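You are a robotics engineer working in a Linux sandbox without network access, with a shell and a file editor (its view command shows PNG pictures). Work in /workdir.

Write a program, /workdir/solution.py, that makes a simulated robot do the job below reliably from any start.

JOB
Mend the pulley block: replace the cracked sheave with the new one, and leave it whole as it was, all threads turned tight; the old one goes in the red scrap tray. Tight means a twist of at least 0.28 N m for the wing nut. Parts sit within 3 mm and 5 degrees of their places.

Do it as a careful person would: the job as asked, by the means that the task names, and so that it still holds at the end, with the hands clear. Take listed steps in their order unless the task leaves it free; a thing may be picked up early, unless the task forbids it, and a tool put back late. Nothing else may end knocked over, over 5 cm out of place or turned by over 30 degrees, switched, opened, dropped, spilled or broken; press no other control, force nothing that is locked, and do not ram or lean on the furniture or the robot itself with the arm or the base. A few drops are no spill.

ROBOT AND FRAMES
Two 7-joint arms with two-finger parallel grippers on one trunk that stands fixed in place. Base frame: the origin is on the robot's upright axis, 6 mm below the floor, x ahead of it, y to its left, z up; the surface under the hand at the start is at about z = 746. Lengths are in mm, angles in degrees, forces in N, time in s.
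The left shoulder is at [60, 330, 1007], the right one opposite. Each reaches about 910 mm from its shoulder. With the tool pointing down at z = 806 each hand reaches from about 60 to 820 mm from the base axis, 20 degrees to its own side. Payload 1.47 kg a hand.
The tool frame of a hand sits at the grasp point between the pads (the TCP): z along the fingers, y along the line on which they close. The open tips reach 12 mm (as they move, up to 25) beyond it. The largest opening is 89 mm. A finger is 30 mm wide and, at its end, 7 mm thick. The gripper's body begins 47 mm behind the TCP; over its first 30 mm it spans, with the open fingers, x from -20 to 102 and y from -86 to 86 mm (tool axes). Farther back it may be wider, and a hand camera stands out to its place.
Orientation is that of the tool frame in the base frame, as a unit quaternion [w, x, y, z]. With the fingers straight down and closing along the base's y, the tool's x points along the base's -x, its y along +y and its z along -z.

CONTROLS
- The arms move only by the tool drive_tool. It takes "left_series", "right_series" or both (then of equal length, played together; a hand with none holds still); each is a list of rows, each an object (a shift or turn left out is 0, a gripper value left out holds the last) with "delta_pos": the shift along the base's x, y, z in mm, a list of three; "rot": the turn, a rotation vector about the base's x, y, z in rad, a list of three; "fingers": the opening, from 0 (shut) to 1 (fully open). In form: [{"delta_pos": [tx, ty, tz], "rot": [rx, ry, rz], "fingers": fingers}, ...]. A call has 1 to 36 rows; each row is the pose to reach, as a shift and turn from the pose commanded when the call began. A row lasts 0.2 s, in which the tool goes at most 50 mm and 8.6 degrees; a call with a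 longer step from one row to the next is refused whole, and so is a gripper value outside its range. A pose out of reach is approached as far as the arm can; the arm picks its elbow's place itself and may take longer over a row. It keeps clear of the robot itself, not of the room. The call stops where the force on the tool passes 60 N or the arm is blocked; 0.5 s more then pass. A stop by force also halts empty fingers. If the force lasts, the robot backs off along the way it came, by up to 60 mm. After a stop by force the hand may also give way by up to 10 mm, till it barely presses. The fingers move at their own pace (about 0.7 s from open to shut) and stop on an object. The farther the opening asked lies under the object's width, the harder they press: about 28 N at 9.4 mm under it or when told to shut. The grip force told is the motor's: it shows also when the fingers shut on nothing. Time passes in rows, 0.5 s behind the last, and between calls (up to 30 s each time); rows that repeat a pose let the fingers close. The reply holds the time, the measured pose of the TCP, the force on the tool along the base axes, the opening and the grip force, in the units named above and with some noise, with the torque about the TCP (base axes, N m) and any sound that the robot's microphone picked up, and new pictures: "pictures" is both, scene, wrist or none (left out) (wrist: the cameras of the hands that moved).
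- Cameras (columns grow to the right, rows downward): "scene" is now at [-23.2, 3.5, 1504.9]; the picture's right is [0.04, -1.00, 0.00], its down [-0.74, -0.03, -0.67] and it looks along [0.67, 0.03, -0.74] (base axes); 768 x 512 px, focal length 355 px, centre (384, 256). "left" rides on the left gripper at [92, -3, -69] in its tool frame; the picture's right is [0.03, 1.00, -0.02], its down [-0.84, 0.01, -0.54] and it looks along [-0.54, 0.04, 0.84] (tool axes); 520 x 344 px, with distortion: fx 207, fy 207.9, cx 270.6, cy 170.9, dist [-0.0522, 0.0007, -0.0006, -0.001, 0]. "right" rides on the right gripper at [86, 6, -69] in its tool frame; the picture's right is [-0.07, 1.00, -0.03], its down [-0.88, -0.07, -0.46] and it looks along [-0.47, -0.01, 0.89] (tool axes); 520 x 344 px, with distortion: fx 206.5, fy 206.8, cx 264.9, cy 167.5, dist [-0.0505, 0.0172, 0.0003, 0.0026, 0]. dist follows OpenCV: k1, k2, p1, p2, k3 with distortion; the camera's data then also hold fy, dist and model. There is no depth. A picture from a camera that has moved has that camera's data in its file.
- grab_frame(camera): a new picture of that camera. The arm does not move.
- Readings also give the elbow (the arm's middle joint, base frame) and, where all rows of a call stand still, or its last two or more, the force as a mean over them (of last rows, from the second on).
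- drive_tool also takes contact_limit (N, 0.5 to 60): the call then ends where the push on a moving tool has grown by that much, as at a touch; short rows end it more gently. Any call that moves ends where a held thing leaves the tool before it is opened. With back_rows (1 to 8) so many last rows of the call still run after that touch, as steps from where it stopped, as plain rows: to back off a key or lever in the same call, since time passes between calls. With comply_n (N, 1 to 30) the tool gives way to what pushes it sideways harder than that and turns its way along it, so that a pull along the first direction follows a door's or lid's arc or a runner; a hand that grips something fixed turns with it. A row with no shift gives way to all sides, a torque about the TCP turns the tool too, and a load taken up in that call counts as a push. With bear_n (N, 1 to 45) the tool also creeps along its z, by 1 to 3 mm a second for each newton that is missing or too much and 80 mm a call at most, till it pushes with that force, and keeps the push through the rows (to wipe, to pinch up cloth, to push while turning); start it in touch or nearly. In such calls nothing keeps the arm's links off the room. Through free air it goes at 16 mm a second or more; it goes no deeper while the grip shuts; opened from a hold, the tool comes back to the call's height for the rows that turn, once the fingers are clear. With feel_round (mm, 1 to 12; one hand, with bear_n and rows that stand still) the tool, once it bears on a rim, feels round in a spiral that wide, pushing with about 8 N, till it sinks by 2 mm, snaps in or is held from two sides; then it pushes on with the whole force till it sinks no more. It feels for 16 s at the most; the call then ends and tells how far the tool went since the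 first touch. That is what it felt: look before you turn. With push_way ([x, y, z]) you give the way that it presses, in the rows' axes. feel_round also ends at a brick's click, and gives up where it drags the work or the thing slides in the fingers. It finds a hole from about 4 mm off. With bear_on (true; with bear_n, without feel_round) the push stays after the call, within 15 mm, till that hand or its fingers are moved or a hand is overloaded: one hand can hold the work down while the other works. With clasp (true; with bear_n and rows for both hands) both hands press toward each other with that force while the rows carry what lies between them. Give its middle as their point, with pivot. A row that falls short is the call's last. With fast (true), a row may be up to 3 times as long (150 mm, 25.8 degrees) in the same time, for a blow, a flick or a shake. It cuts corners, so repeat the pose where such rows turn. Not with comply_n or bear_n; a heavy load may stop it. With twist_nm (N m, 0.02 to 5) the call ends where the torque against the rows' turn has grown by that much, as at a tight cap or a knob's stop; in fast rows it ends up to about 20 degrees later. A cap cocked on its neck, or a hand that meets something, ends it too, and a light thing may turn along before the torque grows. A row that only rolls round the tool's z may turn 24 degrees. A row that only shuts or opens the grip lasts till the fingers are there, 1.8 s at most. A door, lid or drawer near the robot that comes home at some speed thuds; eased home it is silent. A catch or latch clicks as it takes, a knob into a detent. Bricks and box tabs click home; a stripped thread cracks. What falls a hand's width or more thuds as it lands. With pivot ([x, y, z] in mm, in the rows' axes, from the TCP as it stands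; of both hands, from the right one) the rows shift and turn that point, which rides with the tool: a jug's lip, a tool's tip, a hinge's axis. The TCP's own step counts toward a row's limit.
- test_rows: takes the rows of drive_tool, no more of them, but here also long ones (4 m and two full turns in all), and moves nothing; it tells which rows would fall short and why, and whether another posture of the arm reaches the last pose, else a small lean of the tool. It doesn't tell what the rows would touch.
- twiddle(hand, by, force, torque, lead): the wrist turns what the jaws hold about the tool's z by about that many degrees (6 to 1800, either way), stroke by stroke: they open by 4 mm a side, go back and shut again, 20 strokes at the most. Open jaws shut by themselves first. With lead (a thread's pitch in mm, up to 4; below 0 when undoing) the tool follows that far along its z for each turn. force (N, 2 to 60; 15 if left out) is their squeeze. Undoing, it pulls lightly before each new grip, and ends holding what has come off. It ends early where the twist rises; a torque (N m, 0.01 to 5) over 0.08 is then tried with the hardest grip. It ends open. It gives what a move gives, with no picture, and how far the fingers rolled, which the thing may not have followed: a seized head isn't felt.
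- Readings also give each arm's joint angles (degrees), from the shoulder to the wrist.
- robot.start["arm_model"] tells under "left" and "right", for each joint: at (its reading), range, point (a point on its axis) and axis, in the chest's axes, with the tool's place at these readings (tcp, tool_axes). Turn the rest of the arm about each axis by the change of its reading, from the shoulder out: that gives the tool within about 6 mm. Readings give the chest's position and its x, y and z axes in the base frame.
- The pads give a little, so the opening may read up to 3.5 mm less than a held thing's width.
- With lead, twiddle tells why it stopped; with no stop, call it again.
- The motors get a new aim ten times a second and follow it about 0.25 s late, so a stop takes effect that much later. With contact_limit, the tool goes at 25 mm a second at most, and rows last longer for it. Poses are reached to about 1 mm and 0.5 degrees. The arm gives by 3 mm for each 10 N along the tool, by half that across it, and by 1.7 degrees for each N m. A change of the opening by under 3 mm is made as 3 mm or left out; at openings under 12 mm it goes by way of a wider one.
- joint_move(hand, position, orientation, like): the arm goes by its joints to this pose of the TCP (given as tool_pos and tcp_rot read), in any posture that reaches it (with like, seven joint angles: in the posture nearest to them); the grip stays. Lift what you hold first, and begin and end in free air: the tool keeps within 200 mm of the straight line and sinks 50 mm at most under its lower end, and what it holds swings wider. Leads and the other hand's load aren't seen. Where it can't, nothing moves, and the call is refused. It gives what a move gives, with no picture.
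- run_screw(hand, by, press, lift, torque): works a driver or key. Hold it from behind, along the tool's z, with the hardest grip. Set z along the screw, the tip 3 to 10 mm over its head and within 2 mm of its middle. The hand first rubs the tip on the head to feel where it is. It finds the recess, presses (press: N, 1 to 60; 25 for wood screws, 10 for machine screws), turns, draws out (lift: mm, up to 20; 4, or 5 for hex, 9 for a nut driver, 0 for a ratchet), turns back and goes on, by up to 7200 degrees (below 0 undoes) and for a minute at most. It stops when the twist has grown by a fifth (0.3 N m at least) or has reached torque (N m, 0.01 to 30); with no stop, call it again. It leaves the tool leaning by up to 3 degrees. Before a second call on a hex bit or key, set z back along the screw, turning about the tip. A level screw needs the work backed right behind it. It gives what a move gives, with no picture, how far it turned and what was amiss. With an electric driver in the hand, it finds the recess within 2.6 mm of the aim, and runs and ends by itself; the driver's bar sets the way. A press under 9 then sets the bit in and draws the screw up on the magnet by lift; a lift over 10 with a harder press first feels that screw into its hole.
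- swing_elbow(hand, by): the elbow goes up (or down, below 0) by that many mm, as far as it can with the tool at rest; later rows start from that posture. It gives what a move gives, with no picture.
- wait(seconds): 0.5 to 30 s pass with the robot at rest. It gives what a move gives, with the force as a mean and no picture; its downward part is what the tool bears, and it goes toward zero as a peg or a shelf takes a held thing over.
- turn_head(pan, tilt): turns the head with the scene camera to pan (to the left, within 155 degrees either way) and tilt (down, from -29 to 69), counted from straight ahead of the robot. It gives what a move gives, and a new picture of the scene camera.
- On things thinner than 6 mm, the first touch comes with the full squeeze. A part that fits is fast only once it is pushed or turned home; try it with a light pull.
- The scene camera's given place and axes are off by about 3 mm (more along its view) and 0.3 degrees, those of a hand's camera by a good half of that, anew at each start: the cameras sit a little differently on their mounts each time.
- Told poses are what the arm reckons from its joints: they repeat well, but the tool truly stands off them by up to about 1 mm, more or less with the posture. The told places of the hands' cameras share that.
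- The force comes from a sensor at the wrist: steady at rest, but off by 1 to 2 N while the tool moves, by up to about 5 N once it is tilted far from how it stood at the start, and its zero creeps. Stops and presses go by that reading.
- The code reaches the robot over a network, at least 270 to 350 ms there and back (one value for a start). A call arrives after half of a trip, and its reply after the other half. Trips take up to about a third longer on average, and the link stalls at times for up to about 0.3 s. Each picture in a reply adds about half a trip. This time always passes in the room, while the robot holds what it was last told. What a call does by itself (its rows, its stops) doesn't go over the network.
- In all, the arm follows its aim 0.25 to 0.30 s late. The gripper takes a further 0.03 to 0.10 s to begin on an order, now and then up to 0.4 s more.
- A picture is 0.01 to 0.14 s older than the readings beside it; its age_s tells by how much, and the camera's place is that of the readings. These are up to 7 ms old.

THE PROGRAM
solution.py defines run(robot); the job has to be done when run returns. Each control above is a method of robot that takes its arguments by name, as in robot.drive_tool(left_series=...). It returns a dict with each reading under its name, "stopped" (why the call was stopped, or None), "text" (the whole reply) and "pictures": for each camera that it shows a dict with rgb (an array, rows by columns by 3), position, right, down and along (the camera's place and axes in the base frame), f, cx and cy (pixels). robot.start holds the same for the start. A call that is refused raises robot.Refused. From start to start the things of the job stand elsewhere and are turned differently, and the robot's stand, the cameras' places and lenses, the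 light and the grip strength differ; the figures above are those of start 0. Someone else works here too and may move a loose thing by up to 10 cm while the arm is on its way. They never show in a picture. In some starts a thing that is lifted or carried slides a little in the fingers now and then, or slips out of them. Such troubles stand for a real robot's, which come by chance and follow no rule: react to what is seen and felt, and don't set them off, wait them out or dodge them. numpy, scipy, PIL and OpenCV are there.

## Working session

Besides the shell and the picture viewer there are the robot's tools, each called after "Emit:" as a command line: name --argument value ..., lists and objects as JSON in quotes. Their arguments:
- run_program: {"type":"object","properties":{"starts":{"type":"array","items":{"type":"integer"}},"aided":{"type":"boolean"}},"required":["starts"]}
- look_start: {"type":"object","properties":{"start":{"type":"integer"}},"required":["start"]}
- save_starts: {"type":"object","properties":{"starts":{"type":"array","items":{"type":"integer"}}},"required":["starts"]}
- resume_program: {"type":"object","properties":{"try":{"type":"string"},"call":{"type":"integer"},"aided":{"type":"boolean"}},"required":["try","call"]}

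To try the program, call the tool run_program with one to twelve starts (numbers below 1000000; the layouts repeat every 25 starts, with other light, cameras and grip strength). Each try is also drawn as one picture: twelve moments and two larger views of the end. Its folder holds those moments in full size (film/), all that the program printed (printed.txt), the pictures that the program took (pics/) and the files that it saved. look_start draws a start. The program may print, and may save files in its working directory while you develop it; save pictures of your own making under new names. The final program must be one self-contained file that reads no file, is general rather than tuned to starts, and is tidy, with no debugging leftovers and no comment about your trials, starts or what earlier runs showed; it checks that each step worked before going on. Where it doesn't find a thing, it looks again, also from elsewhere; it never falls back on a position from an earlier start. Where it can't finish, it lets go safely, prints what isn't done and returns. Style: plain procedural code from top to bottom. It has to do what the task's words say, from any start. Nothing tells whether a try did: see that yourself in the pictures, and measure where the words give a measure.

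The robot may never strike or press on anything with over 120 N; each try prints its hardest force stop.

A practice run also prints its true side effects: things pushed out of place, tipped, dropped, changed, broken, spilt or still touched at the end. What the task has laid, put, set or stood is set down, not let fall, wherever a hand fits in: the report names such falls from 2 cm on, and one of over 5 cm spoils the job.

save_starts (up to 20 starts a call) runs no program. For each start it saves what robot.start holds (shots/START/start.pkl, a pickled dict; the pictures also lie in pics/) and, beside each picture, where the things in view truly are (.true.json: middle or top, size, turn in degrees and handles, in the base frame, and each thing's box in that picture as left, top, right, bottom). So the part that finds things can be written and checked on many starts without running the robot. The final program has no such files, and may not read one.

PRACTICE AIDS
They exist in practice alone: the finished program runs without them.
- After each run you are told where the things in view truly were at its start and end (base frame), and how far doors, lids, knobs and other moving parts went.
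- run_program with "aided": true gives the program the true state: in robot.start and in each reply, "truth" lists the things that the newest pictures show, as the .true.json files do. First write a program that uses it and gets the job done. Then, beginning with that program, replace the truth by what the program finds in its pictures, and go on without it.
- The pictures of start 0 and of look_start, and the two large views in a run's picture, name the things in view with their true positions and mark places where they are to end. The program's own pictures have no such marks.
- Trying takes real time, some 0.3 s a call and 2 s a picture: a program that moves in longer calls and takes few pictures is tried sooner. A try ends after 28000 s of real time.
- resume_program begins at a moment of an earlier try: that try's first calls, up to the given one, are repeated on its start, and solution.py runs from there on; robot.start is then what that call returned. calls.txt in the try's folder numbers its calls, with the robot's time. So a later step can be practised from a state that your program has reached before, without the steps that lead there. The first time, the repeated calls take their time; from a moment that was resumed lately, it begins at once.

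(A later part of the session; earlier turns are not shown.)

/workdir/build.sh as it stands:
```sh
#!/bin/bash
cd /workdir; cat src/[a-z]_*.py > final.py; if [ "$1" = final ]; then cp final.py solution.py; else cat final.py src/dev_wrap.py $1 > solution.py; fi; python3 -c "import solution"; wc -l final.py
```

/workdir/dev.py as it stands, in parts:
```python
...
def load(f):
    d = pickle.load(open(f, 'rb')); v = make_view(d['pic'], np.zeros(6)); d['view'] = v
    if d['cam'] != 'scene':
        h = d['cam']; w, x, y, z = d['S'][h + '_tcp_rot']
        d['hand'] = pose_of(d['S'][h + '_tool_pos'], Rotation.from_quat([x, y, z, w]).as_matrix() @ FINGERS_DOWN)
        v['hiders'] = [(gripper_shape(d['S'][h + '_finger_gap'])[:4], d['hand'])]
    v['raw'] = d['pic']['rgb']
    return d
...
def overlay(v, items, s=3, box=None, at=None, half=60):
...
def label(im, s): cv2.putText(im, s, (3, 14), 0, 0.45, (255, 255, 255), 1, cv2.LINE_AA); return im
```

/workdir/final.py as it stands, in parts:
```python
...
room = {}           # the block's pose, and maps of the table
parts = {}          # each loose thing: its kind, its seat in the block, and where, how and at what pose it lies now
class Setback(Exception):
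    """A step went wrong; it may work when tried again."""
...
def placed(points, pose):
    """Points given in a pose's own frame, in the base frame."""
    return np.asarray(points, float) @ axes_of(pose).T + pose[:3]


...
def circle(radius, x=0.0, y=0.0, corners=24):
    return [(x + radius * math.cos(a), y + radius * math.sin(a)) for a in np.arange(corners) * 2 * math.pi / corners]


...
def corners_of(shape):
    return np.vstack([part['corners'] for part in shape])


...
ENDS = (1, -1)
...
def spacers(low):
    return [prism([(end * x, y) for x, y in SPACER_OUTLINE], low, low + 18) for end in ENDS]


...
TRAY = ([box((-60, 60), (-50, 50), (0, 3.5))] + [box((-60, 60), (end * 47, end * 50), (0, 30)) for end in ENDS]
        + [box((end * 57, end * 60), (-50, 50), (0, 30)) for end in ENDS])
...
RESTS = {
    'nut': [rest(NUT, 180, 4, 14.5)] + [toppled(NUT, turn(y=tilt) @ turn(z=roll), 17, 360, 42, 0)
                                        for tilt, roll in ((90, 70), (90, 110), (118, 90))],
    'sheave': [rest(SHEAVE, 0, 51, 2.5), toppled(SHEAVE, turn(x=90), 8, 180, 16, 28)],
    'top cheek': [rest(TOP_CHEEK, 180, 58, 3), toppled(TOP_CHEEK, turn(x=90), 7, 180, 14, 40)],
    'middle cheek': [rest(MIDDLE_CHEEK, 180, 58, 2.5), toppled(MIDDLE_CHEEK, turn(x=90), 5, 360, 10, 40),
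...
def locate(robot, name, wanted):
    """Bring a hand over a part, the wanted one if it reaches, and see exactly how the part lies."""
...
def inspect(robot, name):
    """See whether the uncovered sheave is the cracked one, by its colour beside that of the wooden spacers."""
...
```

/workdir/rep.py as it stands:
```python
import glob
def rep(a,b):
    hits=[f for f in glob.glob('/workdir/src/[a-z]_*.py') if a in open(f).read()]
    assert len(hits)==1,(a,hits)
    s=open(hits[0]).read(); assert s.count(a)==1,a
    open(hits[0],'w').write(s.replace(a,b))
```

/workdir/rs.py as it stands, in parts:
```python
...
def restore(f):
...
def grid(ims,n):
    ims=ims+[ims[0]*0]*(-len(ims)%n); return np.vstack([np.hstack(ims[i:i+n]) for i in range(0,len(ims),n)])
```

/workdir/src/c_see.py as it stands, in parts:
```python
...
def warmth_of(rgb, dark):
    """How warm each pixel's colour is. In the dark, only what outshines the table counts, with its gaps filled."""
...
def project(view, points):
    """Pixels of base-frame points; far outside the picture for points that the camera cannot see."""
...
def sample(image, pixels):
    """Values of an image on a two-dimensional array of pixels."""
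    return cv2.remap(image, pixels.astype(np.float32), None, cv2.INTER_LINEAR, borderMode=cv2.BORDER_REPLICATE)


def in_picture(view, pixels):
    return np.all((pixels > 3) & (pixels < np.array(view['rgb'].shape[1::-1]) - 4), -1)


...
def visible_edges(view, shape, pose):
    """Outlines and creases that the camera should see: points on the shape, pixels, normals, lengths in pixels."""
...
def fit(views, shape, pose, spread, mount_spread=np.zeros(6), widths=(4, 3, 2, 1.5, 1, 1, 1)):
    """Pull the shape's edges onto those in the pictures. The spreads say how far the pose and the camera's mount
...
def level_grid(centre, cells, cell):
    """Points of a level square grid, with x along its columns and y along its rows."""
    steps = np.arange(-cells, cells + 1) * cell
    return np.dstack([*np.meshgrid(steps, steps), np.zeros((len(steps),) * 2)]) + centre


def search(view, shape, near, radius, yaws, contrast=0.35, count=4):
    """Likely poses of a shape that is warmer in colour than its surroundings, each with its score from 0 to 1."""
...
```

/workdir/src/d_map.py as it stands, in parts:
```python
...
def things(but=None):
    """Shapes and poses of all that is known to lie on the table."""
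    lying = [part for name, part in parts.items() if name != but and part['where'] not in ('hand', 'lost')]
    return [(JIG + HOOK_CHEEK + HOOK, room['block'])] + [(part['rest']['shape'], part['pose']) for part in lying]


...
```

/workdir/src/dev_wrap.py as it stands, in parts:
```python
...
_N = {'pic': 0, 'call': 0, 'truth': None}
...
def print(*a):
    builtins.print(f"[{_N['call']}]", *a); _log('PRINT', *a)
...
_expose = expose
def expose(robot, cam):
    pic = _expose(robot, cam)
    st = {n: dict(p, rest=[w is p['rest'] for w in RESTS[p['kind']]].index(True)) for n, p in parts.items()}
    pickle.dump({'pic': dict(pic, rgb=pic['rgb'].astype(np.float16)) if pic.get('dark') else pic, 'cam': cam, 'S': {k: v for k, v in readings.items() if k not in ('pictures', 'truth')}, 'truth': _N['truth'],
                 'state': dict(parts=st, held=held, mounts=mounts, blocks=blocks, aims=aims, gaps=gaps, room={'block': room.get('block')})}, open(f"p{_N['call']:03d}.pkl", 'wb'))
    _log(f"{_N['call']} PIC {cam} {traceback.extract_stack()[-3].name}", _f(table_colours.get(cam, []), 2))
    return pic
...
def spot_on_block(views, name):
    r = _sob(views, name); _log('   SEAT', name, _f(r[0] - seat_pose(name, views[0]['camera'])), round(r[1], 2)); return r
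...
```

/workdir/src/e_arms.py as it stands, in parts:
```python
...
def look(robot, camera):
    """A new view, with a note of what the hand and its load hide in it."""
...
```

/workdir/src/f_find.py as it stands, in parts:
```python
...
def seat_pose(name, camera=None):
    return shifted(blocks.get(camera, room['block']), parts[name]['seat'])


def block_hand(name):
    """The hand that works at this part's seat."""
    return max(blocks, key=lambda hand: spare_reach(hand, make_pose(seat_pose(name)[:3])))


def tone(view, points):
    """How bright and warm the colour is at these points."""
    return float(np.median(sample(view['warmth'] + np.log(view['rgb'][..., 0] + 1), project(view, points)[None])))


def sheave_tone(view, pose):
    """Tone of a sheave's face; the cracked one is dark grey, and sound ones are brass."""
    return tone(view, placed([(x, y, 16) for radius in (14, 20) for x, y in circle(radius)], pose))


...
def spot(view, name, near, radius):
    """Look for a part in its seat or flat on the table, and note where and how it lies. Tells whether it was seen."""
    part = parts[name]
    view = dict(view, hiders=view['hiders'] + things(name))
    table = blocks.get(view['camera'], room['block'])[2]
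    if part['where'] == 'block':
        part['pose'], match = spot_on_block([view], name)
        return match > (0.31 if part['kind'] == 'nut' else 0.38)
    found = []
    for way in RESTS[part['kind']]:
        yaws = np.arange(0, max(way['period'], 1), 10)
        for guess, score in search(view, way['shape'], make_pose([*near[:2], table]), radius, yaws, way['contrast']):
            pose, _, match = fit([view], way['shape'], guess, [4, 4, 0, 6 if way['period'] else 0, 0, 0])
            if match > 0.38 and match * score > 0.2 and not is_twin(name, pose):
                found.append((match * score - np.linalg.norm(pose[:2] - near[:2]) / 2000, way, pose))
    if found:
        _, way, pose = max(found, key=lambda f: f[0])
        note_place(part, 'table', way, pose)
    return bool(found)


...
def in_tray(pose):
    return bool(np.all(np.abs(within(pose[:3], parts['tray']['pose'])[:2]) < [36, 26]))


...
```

View /workdir/mine/darkcr.png

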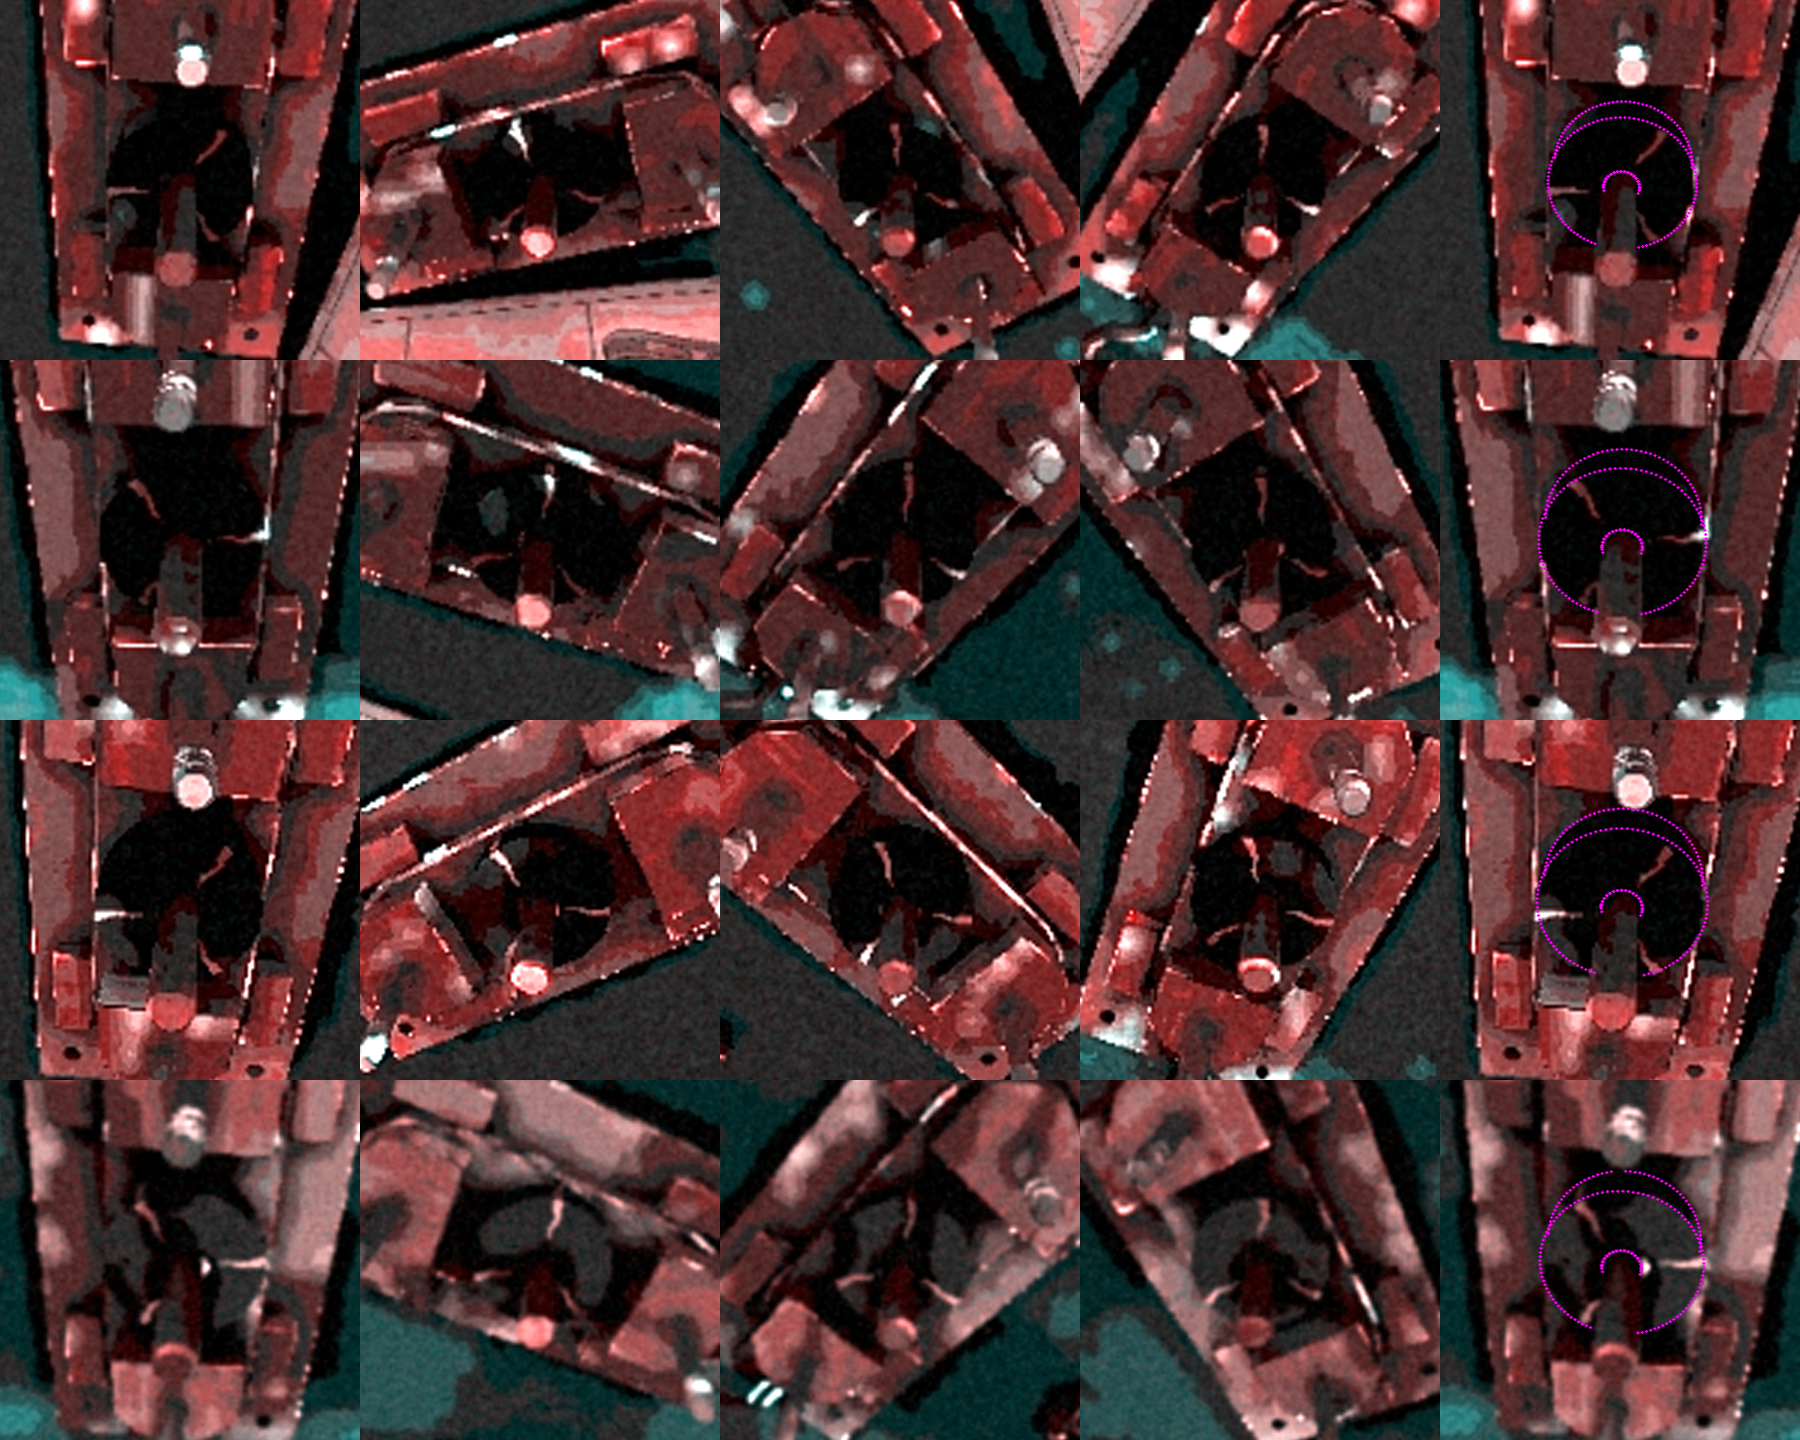

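```bash
cd /workdir && rm -rf runs/031_start*/pics; df -h . | tail -1; python3 - <<'E'
from rep import rep
rep('''def sheave_tone(view, pose):
    """Tone of a sheave's face; the cracked one is dark grey, and sound ones are brass."""
    return tone(view, placed([(x, y, 16) for radius in (14, 20) for x, y in circle(radius)], pose))
''','''def looks_cracked(view, pose):
    """Whether a sheave in the block is dark beside the wooden spacers, as only the cracked one is."""
    wood = [(end * x, y, 18) for end in ENDS for x in (44, 50, 64) for y in (-16, -10, 10, 16)]
    return tone(view, placed(SHEAVE_FACE, pose)) < tone(view, placed(wood, pose)) - 0.7
''')
rep('''WING = [''','''SHEAVE_FACE = [(x, y, 16) for radius in (14, 20) for x, y in circle(radius)]
WING = [''')
rep('''        return match > (0.31 if part['kind'] == 'nut' else 0.38)
''','''        if match > (0.31 if part['kind'] == 'nut' or view['dark'] and not part['cracked'] else 0.38):
            return True
        part['pose'] = seat_pose(name, view['camera'])
        return part['cracked'] and looks_cracked(view, part['pose'])
''')
rep('''    return {'kind': kind, 'seat': seat, 'where': where, 'rest': RESTS[kind][0], 'pose': pose, 'failed': []}
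''','''    return {'kind': kind, 'seat': seat, 'where': where, 'rest': RESTS[kind][0], 'pose': pose, 'failed': [],
            'cracked': False}
''')
rep('''def inspect(robot, name):
    """See whether the uncovered sheave is the cracked one, by its colour beside that of the wooden spacers."""
    view = look(robot, locate(robot, name, block_hand(name)))
    wood = [(end * x, y, 18) for end in ENDS for x in (44, 50, 64) for y in (-16, -10, 10, 16)]
    pose = parts[name]['pose']
    parts[name]['cracked'] = sheave_tone(view, pose) < tone(view, placed(wood, pose)) - 0.7
    return True
''','''def inspect(robot):
    """Tell from the uncovered upper sheave which of the two is the cracked one."""
    view = look(robot, locate(robot, 'upper sheave', block_hand('upper sheave')))
    parts['upper sheave' if looks_cracked(view, parts['upper sheave']['pose']) else 'lower sheave']['cracked'] = True
    return True
''')
rep("inspect, name, tries=3)","inspect, tries=3)")
rep("""        if name == 'lower sheave' or parts[name].get('cracked'):""","""        if parts[name]['cracked']:""")
rep('''    spot(view, 'tray', parts['tray']['pose'], 150)
    parts[name].update(where='tray' if match > 0.4 and in_tray(pose) else 'lost', pose=pose)
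''','''    pose = pose if match > 0.4 else laid_at
    hides_red = np.median(sample(view['warmth'], project(view, placed(SHEAVE_FACE, pose))[None])) < 0.6
    spot(view, 'tray', parts['tray']['pose'], 150)
    seen = match > 0.4 or view['dark'] and hides_red
    parts[name].update(where='tray' if seen and in_tray(pose) else 'lost', pose=pose)
''')
rep('''    view = {'rgb': rgb, 'warmth': warmth_of(rgb, picture.get('dark')),''','''    view = {'rgb': rgb, 'dark': picture['dark'], 'warmth': warmth_of(rgb, picture['dark']),''')
rep('''        return picture
    frames, needed = [picture['rgb']], 32
''','''        return dict(picture, dark=False)
    if room.setdefault('frames', 0) > MOST_FRAMES:
        raise Setback('it is too dark to go on looking')
    frames, needed = [picture['rgb']], 32
''')
rep('''            needed = np.clip(100 * np.median(np.var(frames, 0)), needed, 144)
''','''            needed = np.clip(50 * np.median(np.var(frames, 0)), needed, 96)
    room['frames'] += len(frames)
''')
rep('''ABOVE_STUDS = 105 ''','''MOST_FRAMES = 7000  # that are spent on seeing in the dark
ABOVE_STUDS = 105 ''')
rep('''# the block's pose, and maps of the table''','''# the block's pose, maps of the table, and the count of dark frames''')
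E
sed -i "s/d = pickle.load(open(f, 'rb')); v = make_view/d = pickle.load(open(f, 'rb')); d['pic'].setdefault('dark', False); v = make_view/" dev.py
./build.sh; cat > darktray.py <<'E'
exec(open('/workdir/rs.py').read())
ims=[]
for s in (219,3000,3003,3055):
    L=open(f'runs/031_start{s}/log.txt').read().split('BRING lower sheave')[1]
    d,v=restore(f"runs/031_start{s}/p{int(re.findall(r'([0-9]+) PIC',L)[0]):03d}.pkl"); p=seat_pose('lower sheave')
    wood = [(end * x, y, 18) for end in ENDS for x in (44, 50, 64) for y in (-16, -10, 10, 16)]
    print(s,'cracked',looks_cracked(v,p),tone(v,placed(SHEAVE_FACE,p)),tone(v,placed(wood,p)),parts['tray']['where'],parts['tray']['pose'])
    R=[]
    for f in sorted(glob.glob(f'runs/031_start{s}/p[0-9]*.pkl'),key=lambda f:int(re.findall(r'p(\d+)\.',f)[0]))[:40]:
        d,v=restore(f)
        if 'tray' not in parts: continue
        t=parts['tray']['pose']; px=project(v,placed(corners_of(TRAY),t))
        if not in_picture(v,px).all(): continue
        v['hiders']+=things('tray')
        if len(visible_edges(v,TRAY,t)[0])<150: continue
        g=search(v,TRAY,t,150,np.arange(0,180,10),1.3,1)
        q,_,m=fit([v],TRAY,g[0][0],[4,4,0,6,0,0]) if g else (t,0,0)
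        R.append((np.linalg.norm(v['place']-t[:3]),d['cam'],g and round(g[0][1],2),round(float(m),2),(q-t)[[0,1,3]].round(1),v,q))
    R.sort(key=lambda r:r[0])
    for r in R[:5]+R[-1:]: print('  ',round(r[0]),*r[1:5])
    ims.append(np.hstack([overlay(r[5],[],3,at=r[6],half=60) for r in (R+R+R)[:3]]))
cv2.imwrite('mine/darktray.png',np.vstack(ims))
E
python3 darktray.py
```

```text
/dev/vda        252G  6.6G   75G   9% /
1504 final.py
219 cracked True 0.7171592712402344 4.12385368347168 table [691.68 346.02 736.41 -88.47   0.     0.  ]
   368 left 0.65 0.44 [ -4.2  -5.1 180.4]
   377 left 0.51 0.52 [ -4.2  -3.9 180.4]
   394 left 0.77 0.46 [ -4.   -2.3 179.7]
   413 left 0.46 0.45 [ -2.7  -2.3 179. ]
   428 left 0.29 0.39 [  4.8 -14.6  91. ]
   1104 scene 0.76 0.49 [  0.2  -0.8 179.6]
3000 cracked True 0.7164782285690308 4.041040420532227 table [663.   391.02 745.38 -94.24   0.     0.  ]
   296 left 0.38 0.41 [-4.4 -2.8 87.4]
   381 left 0.54 0.52 [  4.8   8.7 177. ]
   389 left 0.46 0.52 [  4.8   5.6 177.2]
   459 left 0.73 0.56 [  5.9   5.8 175.8]
   495 left 0.31 0.58 [  0.6   6.  181.4]
   1095 scene 0.63 0.57 [  0.9   0.1 178.5]
3003 cracked True 0.6527078151702881 4.897851943969727 table [778.25 225.9  732.02 -83.93   0.     0.  ]
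   334 right 0.77 0.46 [ -1.7   4.3 181.8]
   354 right 0.68 0.5 [ -3.4   4.2 181.7]
   450 right 0.52 0.58 [ -4.    3.5 182. ]
   453 right 0.29 0.25 [  2.2 -15.4  85.1]
   453 right 0.28 0.28 [  2.2 -14.7  85.6]
   1136 scene 0.66 0.54 [  1.2  -2.2 182.7]
3055 cracked True 2.4178860187530518 4.719883918762207 table [709.51 402.   744.78 -95.06   0.     0.  ]
   342 left 0.35 0.37 [ -8.4  -3.6 178. ]
   343 left 0.51 0.43 [-13.1  -5.4 180.1]
   355 left 0.51 0.47 [-12.   -4.6 180.8]
   417 left 0.55 0.41 [-11.   -2.5 179.4]
   417 left 0.61 0.41 [-13.2  -5.5 179.6]
   1129 scene 0.54 0.49 [ -0.1   0.9 179.7]
```

```bash
cd /workdir && python3 - <<'E'
from rep import rep
rep('''    if part['where'] == 'block':
        part['pose'], match = spot_on_block([view], name)
        if match > (0.31 if part['kind'] == 'nut' or view['dark'] and not part['cracked'] else 0.38):
            return True
        part['pose'] = seat_pose(name, view['camera'])
        return part['cracked'] and looks_cracked(view, part['pose'])
''','''    if part['where'] == 'block' and part['cracked'] and view['dark']:
        part['pose'] = seat_pose(name, view['camera'])
        return looks_cracked(view, part['pose'])
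    if part['where'] == 'block':
        part['pose'], match = spot_on_block([view], name)
        return match > (0.31 if part['kind'] == 'nut' or view['dark'] else 0.38)
''')
s=open('/workdir/src/dev_wrap.py').read()
s=s.replace("    pic = _expose(robot, cam)\n","    if table_colours and _N['pic'] > 55: raise Setback('dev cap')\n    _N['pic'] += 1; pic = _expose(robot, cam)\n")
open('/workdir/src/dev_wrap.py','w').write(s)
E
./build.sh
```

```text
1504 final.py
```

Emit:
run_program --starts '[219,3012,3079,3087]' --aided true

```text
start 219: the program ran to its end; ended at 2281 s after 3128 calls; force stops 0; side effects: none; picture: runs/032_start219/film.png
truly, at the start (base frame, mm): new sheave middle [664.0, -341.0, 744.0], turned 146.0 degrees; middle cheek middle [649.0, -1.0, 794.0], turned -90.0 degrees; sheave middle [649.0, -1.0, 798.0], turned -90.0 degrees; top cheek middle [649.0, -1.0, 815.0], turned -90.0 degrees; wing nut middle [648.0, 56.0, 834.0], turned -90.0 degrees; wing nut middle [649.0, -58.0, 834.0], turned -90.0 degrees; cracked sheave middle [649.0, -1.0, 770.0], turned -90.0 degrees; red scrap tray inside top [688.0, 341.0, 740.0], turned -88.0 degrees; hook cheek middle [649.0, 37.0, 791.0], turned -90.0 degrees; red scrap tray middle [688.0, 341.0, 751.0], turned -88.0 degrees
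truly, at the end (base frame, mm): new sheave middle [664.0, -341.0, 744.0], turned 146.0 degrees; middle cheek middle [501.0, -260.0, 750.0], turned -90.0 degrees; sheave middle [381.0, -80.0, 744.0], turned -90.0 degrees; top cheek middle [459.0, 160.0, 743.0], turned -90.0 degrees; wing nut middle [500.0, -1.0, 748.0], turned 43.0 degrees; wing nut middle [500.0, -99.0, 748.0], turned -43.0 degrees; cracked sheave middle [400.0, 21.0, 744.0], turned -90.0 degrees; red scrap tray inside top [688.0, 341.0, 740.0], turned -88.0 degrees; red scrap tray middle [688.0, 341.0, 751.0], turned -88.0 degrees
[1981] lower sheave to the tray: the right arm fell short
[2115] lower sheave to the tray: the right arm fell short
[2296] lower sheave to the tray: the fingers met something on the way down
[3097] lower sheave to the tray: dev cap
[3101] lower sheave to the tray: dev cap
[3104] lower sheave to the tray: dev cap
[3107] lower sheave to the tray: dev cap
[3110] lower sheave to the tray: dev cap
[3113] lower sheave to the tray: dev cap
[3116] lower sheave to the tray: dev cap
[3119] lower sheave to the tray: dev cap
[3122] lower sheave to the tray: dev cap
[3125] lower sheave to the tray: dev cap
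[3125] The block is not mended; gave up on: lower sheave to the tray. hook-end nut: table, tail-end nut: table, top cheek: table, upper sheave: table, middle cheek: table, lower sheave: askew, new sheave: table

start 3012: the program ran to its end; ended at 1917 s after 2564 calls; force stops 0; side effects: none; picture: runs/032_start3012/film.png
truly, at the start (base frame, mm): new sheave middle [641.0, -318.0, 757.0], turned 176.0 degrees; middle cheek middle [681.0, 26.0, 807.0], turned -86.0 degrees; sheave middle [681.0, 26.0, 811.0], turned -86.0 degrees; top cheek middle [681.0, 26.0, 828.0], turned -86.0 degrees; wing nut middle [677.0, 83.0, 847.0], turned -86.0 degrees; wing nut middle [685.0, -31.0, 847.0], turned -86.0 degrees; cracked sheave middle [681.0, 26.0, 783.0], turned -86.0 degrees; red scrap tray inside top [858.0, 265.0, 753.0], turned -105.0 degrees; hook cheek middle [678.0, 65.0, 804.0], turned -86.0 degrees
truly, at the end (base frame, mm): new sheave middle [641.0, -318.0, 757.0], turned 176.0 degrees; middle cheek middle [400.0, 120.0, 763.0], turned -86.0 degrees; sheave middle [420.0, -60.0, 757.0], turned -86.0 degrees; top cheek middle [521.0, 179.0, 756.0], turned -86.0 degrees; wing nut middle [540.0, 20.0, 761.0], turned 46.0 degrees; wing nut middle [540.0, -80.0, 761.0], turned 138.0 degrees; cracked sheave middle [559.0, -128.0, 757.0], turned 45.0 degrees; red scrap tray inside top [858.0, 265.0, 753.0], turned -105.0 degrees
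[1064] lower sheave to the tray: the tray is not where it was
[1508] lower sheave to the tray: the tray is not where it was
[1853] lower sheave to the tray: it slipped out of the fingers
[2046] lower sheave to the tray: the left arm fell short
[2211] lower sheave to the tray: the left arm fell short
[2376] lower sheave to the tray: the left arm fell short
[2541] lower sheave to the tray: the left arm fell short
[2543] lower sheave to the tray: dev cap
[2546] lower sheave to the tray: dev cap
[2549] lower sheave to the tray: dev cap
[2552] lower sheave to the tray: dev cap
[2555] lower sheave to the tray: dev cap
[2558] lower sheave to the tray: dev cap
[2561] lower sheave to the tray: dev cap
[2561] The block is not mended; gave up on: lower sheave to the tray. hook-end nut: table, tail-end nut: table, top cheek: table, upper sheave: table, middle cheek: table, lower sheave: lost, new sheave: table

start 3079: the program ran to its end; ended at 3050 s after 4729 calls; force stops 0; side effects: none; picture: runs/032_start3079/film.png
truly, at the start (base frame, mm): new sheave middle [546.0, -435.0, 751.0], turned -75.0 degrees; middle cheek middle [634.0, -52.0, 801.0], turned -90.0 degrees; sheave middle [634.0, -52.0, 805.0], turned -90.0 degrees; top cheek middle [634.0, -52.0, 822.0], turned -90.0 degrees; wing nut middle [634.0, 5.0, 841.0], turned -90.0 degrees; wing nut middle [634.0, -109.0, 841.0], turned -90.0 degrees; cracked sheave middle [634.0, -52.0, 777.0], turned -90.0 degrees; red scrap tray inside top [736.0, 248.0, 747.0], turned -134.0 degrees; hook cheek middle [634.0, -14.0, 798.0], turned -90.0 degrees
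truly, at the end (base frame, mm): new sheave middle [546.0, -435.0, 751.0], turned -75.0 degrees; middle cheek middle [480.0, 200.0, 757.0], turned -90.0 degrees; sheave middle [401.0, 20.0, 751.0], turned -90.0 degrees; top cheek middle [482.0, -199.0, 750.0], turned -92.0 degrees; wing nut middle [501.0, -60.0, 755.0], turned 38.0 degrees; wing nut middle [500.0, 41.0, 755.0], turned 133.0 degrees; cracked sheave middle [380.0, -80.0, 751.0], turned -90.0 degrees; red scrap tray inside top [736.0, 248.0, 747.0], turned -134.0 degrees; red scrap tray middle [736.0, 248.0, 758.0], turned -134.0 degrees
[1127] top cheek to the table: it slipped out of the fingers
[2962] lower sheave to the tray: the fingers did not close on it
[3745] lower sheave to the tray: the fingers did not close on it
[4528] lower sheave to the tray: the fingers did not close on it
[4699] lower sheave to the tray: dev cap
[4702] lower sheave to the tray: dev cap
[4705] lower sheave to the tray: dev cap
[4708] lower sheave to the tray: dev cap
[4711] lower sheave to the tray: dev cap
[4714] lower sheave to the tray: dev cap
[4717] lower sheave to the tray: dev cap
[4720] lower sheave to the tray: dev cap
[4723] lower sheave to the tray: dev cap
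[4726] lower sheave to the tray: dev cap
[4726] The block is not mended; gave up on: lower sheave to the tray. hook-end nut: table, tail-end nut: table, top cheek: table, upper sheave: table, middle cheek: table, lower sheave: askew, new sheave: table

start 3087: the program ran to its end; ended at 2996 s after 5227 calls; force stops 0; side effects: none; picture: runs/032_start3087/film.png
truly, at the start (base frame, mm): new sheave middle [641.0, -318.0, 757.0], turned 176.0 degrees; middle cheek middle [681.0, 26.0, 807.0], turned -86.0 degrees; sheave middle [681.0, 26.0, 811.0], turned -86.0 degrees; top cheek middle [681.0, 26.0, 828.0], turned -86.0 degrees; wing nut middle [677.0, 83.0, 847.0], turned -86.0 degrees; wing nut middle [685.0, -31.0, 847.0], turned -86.0 degrees; cracked sheave middle [681.0, 26.0, 783.0], turned -86.0 degrees; red scrap tray inside top [858.0, 265.0, 753.0], turned -105.0 degrees
truly, at the end (base frame, mm): new sheave middle [641.0, -318.0, 757.0], turned 176.0 degrees; middle cheek middle [400.0, 101.0, 763.0], turned -86.0 degrees; sheave middle [440.0, -59.0, 757.0], turned -86.0 degrees; top cheek middle [519.0, 179.0, 756.0], turned -86.0 degrees; wing nut middle [541.0, 21.0, 761.0], turned 46.0 degrees; wing nut middle [540.0, -80.0, 761.0], turned 138.0 degrees; cracked sheave middle [739.0, 260.0, 757.0], turned 3.0 degrees; red scrap tray inside top [858.0, 265.0, 753.0], turned -105.0 degrees
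[2069] lower sheave to the tray: the tray is not where it was
[2808] lower sheave to the tray: the left arm fell short
[4262] lower sheave to the tray: it was not found
[5193] lower sheave to the tray: dev cap
[5197] lower sheave to the tray: dev cap
[5200] lower sheave to the tray: dev cap
[5203] lower sheave to the tray: dev cap
[5206] lower sheave to the tray: dev cap
[5209] lower sheave to the tray: dev cap
[5212] lower sheave to the tray: dev cap
[5215] lower sheave to the tray: dev cap
[5218] lower sheave to the tray: dev cap
[5221] lower sheave to the tray: dev cap
[5224] lower sheave to the tray: dev cap
[5224] The block is not mended; gave up on: lower sheave to the tray. hook-end nut: table, tail-end nut: table, top cheek: table, upper sheave: table, middle cheek: table, lower sheave: lost, new sheave: table
```

```bash
cd /workdir; rm -rf runs/032_start*/pics; for s in 219 3012 3079 3087; do echo "== $s"; awk '/BRING lower/{p=1} p' runs/032_start$s/log.txt | grep -E "SPOT|PIC|FALLEN|PRINT" | head -22 | cut -c1-170 | grep -v "PIC.*look_round"; done; cat > darkcr.py <<'E'
exec(open('/workdir/rs.py').read())
rows=[]
for s in (219,3012,3079,3087):
    L=open(f'runs/032_start{s}/log.txt').read().split('BRING lower sheave')[1]
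    ns=re.findall(r'(\d+) PIC',L)[1:5]; row=[]
    for n in ns:
        d,v=restore(f'runs/032_start{s}/p{int(n):03d}.pkl')
        row.append(label(cv2.resize(overlay(v,[],1),(490,324)),f'{s} {n}'))
    rows.append(np.hstack(row))
cv2.imwrite('mine/darkcr.png',np.vstack(rows))
E
python3 darkcr.py
```

```text
== 219
1071 PIC right locate 1.01 1.00 0.09
   SPOT lower sheave True block 0 [648.2 -1.4 761.9 -89.5 0.0 0.0] 0.0s ('cracked sheave', [648.0, -1.0], 762.0, -90.0, 0)
1169 PIC left locate 0.98 0.95 0.27
   SPOT lower sheave False table 0 [400.4 20.2 736.4 -89.6 0.0 0.0] 0.5s ('cracked sheave', [400.0, 21.0], 736.0, -90.0, 0)
   FALLEN lower sheave False lost 0 [400.4 20.2 736.4 -89.6 0.0 0.0] 7.1s ('cracked sheave', [400.0, 21.0, 744.0], -90.0, 0)
   SPOT lower sheave False lost 0 [400.4 20.2 736.4 -89.6 0.0 0.0] 0.6s ('cracked sheave', [400.0, 21.0], 736.0, -90.0, 0)
   SPOT lower sheave False lost 0 [400.4 20.2 736.4 -89.6 0.0 0.0] 0.7s ('cracked sheave', [400.0, 21.0], 736.0, -90.0, 0)
   SPOT lower sheave False lost 0 [400.4 20.2 736.4 -89.6 0.0 0.0] 0.6s ('cracked sheave', [400.0, 21.0], 736.0, -90.0, 0)
1474 PIC scene hunt 1.03 0.93 0.12
   SPOT lower sheave False lost 0 [400.4 20.2 736.4 -89.6 0.0 0.0] 0.6s ('cracked sheave', [400.0, 21.0], 736.0, -90.0, 0)
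   FALLEN lower sheave False lost 0 [400.4 20.2 736.4 -89.6 0.0 0.0] 7.3s ('cracked sheave', [400.0, 21.0, 744.0], -90.0, 0)
   SPOT lower sheave False lost 0 [400.4 20.2 736.4 -89.6 0.0 0.0] 0.6s ('cracked sheave', [400.0, 21.0], 736.0, -90.0, 0)
   SPOT lower sheave False lost 0 [400.4 20.2 736.4 -89.6 0.0 0.0] 0.6s ('cracked sheave', [400.0, 21.0], 736.0, -90.0, 0)
   SPOT lower sheave False lost 0 [400.4 20.2 736.4 -89.6 0.0 0.0] 0.6s ('cracked sheave', [400.0, 21.0], 736.0, -90.0, 0)
== 3012
958 PIC left locate 1.29 1.27 0.19
   SPOT lower sheave True block 0 [682.0 26.9 775.9 -86.0 0.0 0.0] 0.0s ('cracked sheave', [681.0, 26.0], 775.0, -86.0, 0)
1001 PIC left lay_in_tray 1.29 1.27 0.14
   SPOT tray False table 0 [850.2 262.5 749.9 -102.7 0.0 0.0] 0.4s ('red scrap tray', [858.0, 265.0], 749.0, -105.0, 0)
1064 PIC scene lay_in_tray 0.90 0.86 0.17
   SPOT tray False table 0 [850.2 262.5 749.9 -102.7 0.0 0.0] 0.4s ('red scrap tray', [858.0, 265.0], 749.0, -105.0, 0)
PRINT lower sheave to the tray: the tray is not where it was
   FALLEN tray True table 0 [857.7 265.7 750.3 -105.2 0.2 0.6] 4.8s ('red scrap tray', [858.0, 265.0, 764.0], -105.0, 0)
1232 PIC left locate 1.28 1.26 0.13
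   SPOT lower sheave False table 0 [519.8 -180.0 749.9 353.2 0.0 0.0] 0.6s ('cracked sheave', [519.0, -181.0], 749.0, -7.0, 0)
   FALLEN lower sheave False lost 0 [519.8 -180.0 749.9 353.2 0.0 0.0] 6.8s ('cracked sheave', [519.0, -181.0, 757.0], -7.0, 0)
   SPOT lower sheave True table 0 [519.6 -180.0 749.9 360.0 0.0 0.0] 0.6s ('cracked sheave', [519.0, -181.0], 749.0, -7.0, 0)
1402 PIC left locate 1.26 1.26 0.13
   SPOT lower sheave False table 0 [519.6 -180.0 749.9 360.0 0.0 0.0] 0.5s ('cracked sheave', [519.0, -181.0], 749.0, -7.0, 0)
1445 PIC left lay_in_tray 1.26 1.26 0.13
   SPOT tray False table 0 [857.7 265.7 750.3 -105.2 0.2 0.6] 0.4s ('red scrap tray', [858.0, 265.0], 749.0, -105.0, 0)
== 3079
2042 PIC right locate 0.96 1.00 0.25
   SPOT lower sheave True block 0 [633.7 -52.5 769.3 -90.1 0.0 0.0] 0.0s ('cracked sheave', [634.0, -52.0], 769.0, -90.0, 0)
2149 PIC left locate 1.13 1.16 0.27
   SPOT lower sheave False table 0 [379.7 -80.0 743.3 -90.4 0.0 0.0] 0.6s ('cracked sheave', [380.0, -80.0], 743.0, -90.0, 0)
   FALLEN lower sheave False lost 0 [379.7 -80.0 743.3 -90.4 0.0 0.0] 7.0s ('cracked sheave', [380.0, -80.0, 751.0], -90.0, 0)
   SPOT lower sheave False lost 0 [379.7 -80.0 743.3 -90.4 0.0 0.0] 0.6s ('cracked sheave', [380.0, -80.0], 743.0, -90.0, 0)
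   SPOT lower sheave False lost 0 [379.7 -80.0 743.3 -90.4 0.0 0.0] 0.6s ('cracked sheave', [380.0, -80.0], 743.0, -90.0, 0)
   SPOT lower sheave False lost 0 [379.7 -80.0 743.3 -90.4 0.0 0.0] 0.6s ('cracked sheave', [380.0, -80.0], 743.0, -90.0, 0)
2491 PIC scene hunt 0.94 0.93 0.88
   SPOT lower sheave False lost 0 [379.7 -80.0 743.3 -90.4 0.0 0.0] 0.6s ('cracked sheave', [380.0, -80.0], 743.0, -90.0, 0)
   FALLEN lower sheave False lost 0 [379.7 -80.0 743.3 -90.4 0.0 0.0] 8.9s ('cracked sheave', [380.0, -80.0, 751.0], -90.0, 0)
   SPOT lower sheave False lost 0 [379.7 -80.0 743.3 -90.4 0.0 0.0] 0.7s ('cracked sheave', [380.0, -80.0], 743.0, -90.0, 0)
   SPOT lower sheave False lost 0 [379.7 -80.0 743.3 -90.4 0.0 0.0] 0.8s ('cracked sheave', [380.0, -80.0], 743.0, -90.0, 0)
   SPOT lower sheave False lost 0 [379.7 -80.0 743.3 -90.4 0.0 0.0] 0.8s ('cracked sheave', [380.0, -80.0], 743.0, -90.0, 0)
== 3087
1914 PIC left locate 0.95 0.97 0.85
   SPOT lower sheave True block 0 [681.4 25.1 776.2 -86.1 0.0 0.0] 0.0s ('cracked sheave', [680.0, 25.0], 775.0, -86.0, 0)
2016 PIC left lay_in_tray 0.95 0.97 0.85
   SPOT tray False table 0 [867.4 257.1 750.2 -106.0 0.0 0.0] 0.4s ('red scrap tray', [858.0, 265.0], 749.0, -105.0, 0)
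2069 PIC scene lay_in_tray 1.21 1.24 1.18
   SPOT tray False table 0 [867.4 257.1 750.2 -106.0 0.0 0.0] 0.4s ('red scrap tray', [858.0, 265.0], 749.0, -105.0, 0)
PRINT lower sheave to the tray: the tray is not where it was
   FALLEN tray True table 0 [857.5 263.7 752.6 -105.2 -0.3 0.9] 4.1s ('red scrap tray', [858.0, 265.0, 764.0], -105.0, 0)
2461 PIC left locate 0.95 0.97 0.58
   SPOT lower sheave False table 0 [740.0 259.9 750.2 362.7 0.0 0.0] 0.4s ('cracked sheave', [739.0, 260.0], 749.0, 3.0, 0)
   FALLEN lower sheave False lost 0 [740.0 259.9 750.2 362.7 0.0 0.0] 7.1s ('cracked sheave', [739.0, 260.0, 757.0], 3.0, 0)
   SPOT lower sheave False lost 0 [740.0 259.9 750.2 362.7 0.0 0.0] 0.6s ('cracked sheave', [739.0, 260.0], 749.0, 3.0, 0)
   SPOT lower sheave False lost 0 [740.0 259.9 750.2 362.7 0.0 0.0] 0.5s ('cracked sheave', [739.0, 260.0], 749.0, 3.0, 0)
   SPOT lower sheave False lost 0 [740.0 259.9 750.2 362.7 0.0 0.0] 0.5s ('cracked sheave', [739.0, 260.0], 749.0, 3.0, 0)
2807 PIC scene hunt 1.21 1.24 1.18
   SPOT lower sheave True table 1 [1106.5 186.1 750.2 364.6 0.0 0.0] 0.8s ('cracked sheave', [739.0, 260.0], 749.0, 3.0, 0)
```

View /workdir/mine/darkcr.png

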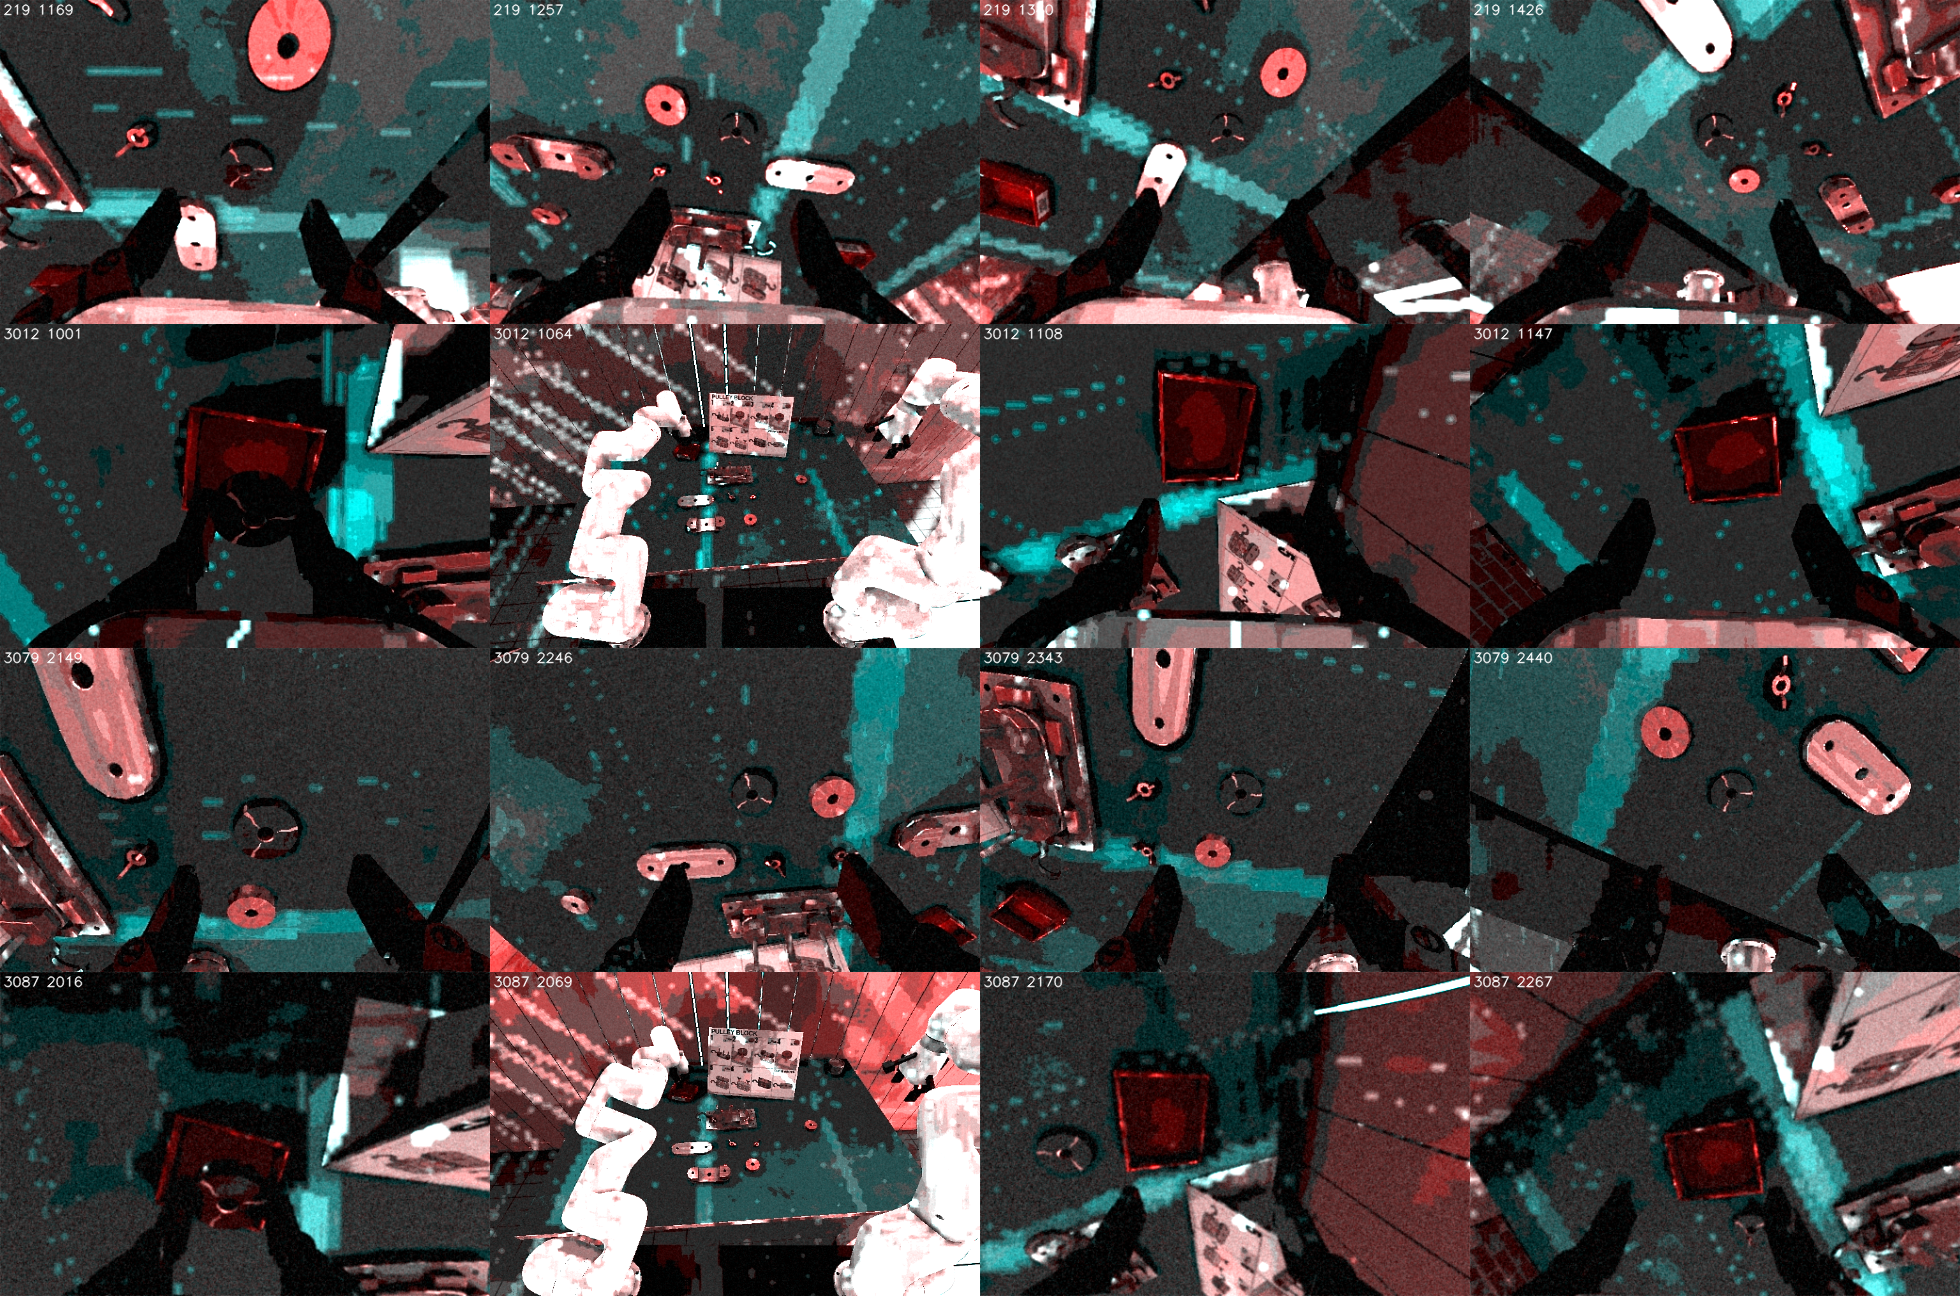

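```bash
cd /workdir && cat > cracks.py <<'E'
exec(open('/workdir/rs.py').read())
ims=[]
def rect(v,pose):
    g=placed(level_grid([0,0,16],120,0.25).reshape(-1,3),pose).reshape(241,241,3)
    im=sample(np.ascontiguousarray(v['raw'][...,::-1]),project(v,g)); cv2.circle(im,(120,120),104,(255,0,255)); return im
for r in sorted(glob.glob('runs/023_*'))[:8]+sorted(glob.glob('runs/032_*')):
    L=open(r+'/log.txt').read().split('BRING lower sheave')[1]
    d,v=restore(f"{r}/p{int(re.findall(r'([0-9]+) PIC',L)[0]):03d}.pkl"); ims.append(label(rect(v,seat_pose('lower sheave',d['cam'])),r[-7:]))
cv2.imwrite('mine/cracks.png',grid(ims,6))
E
python3 cracks.py
```

```text
(no output)
```

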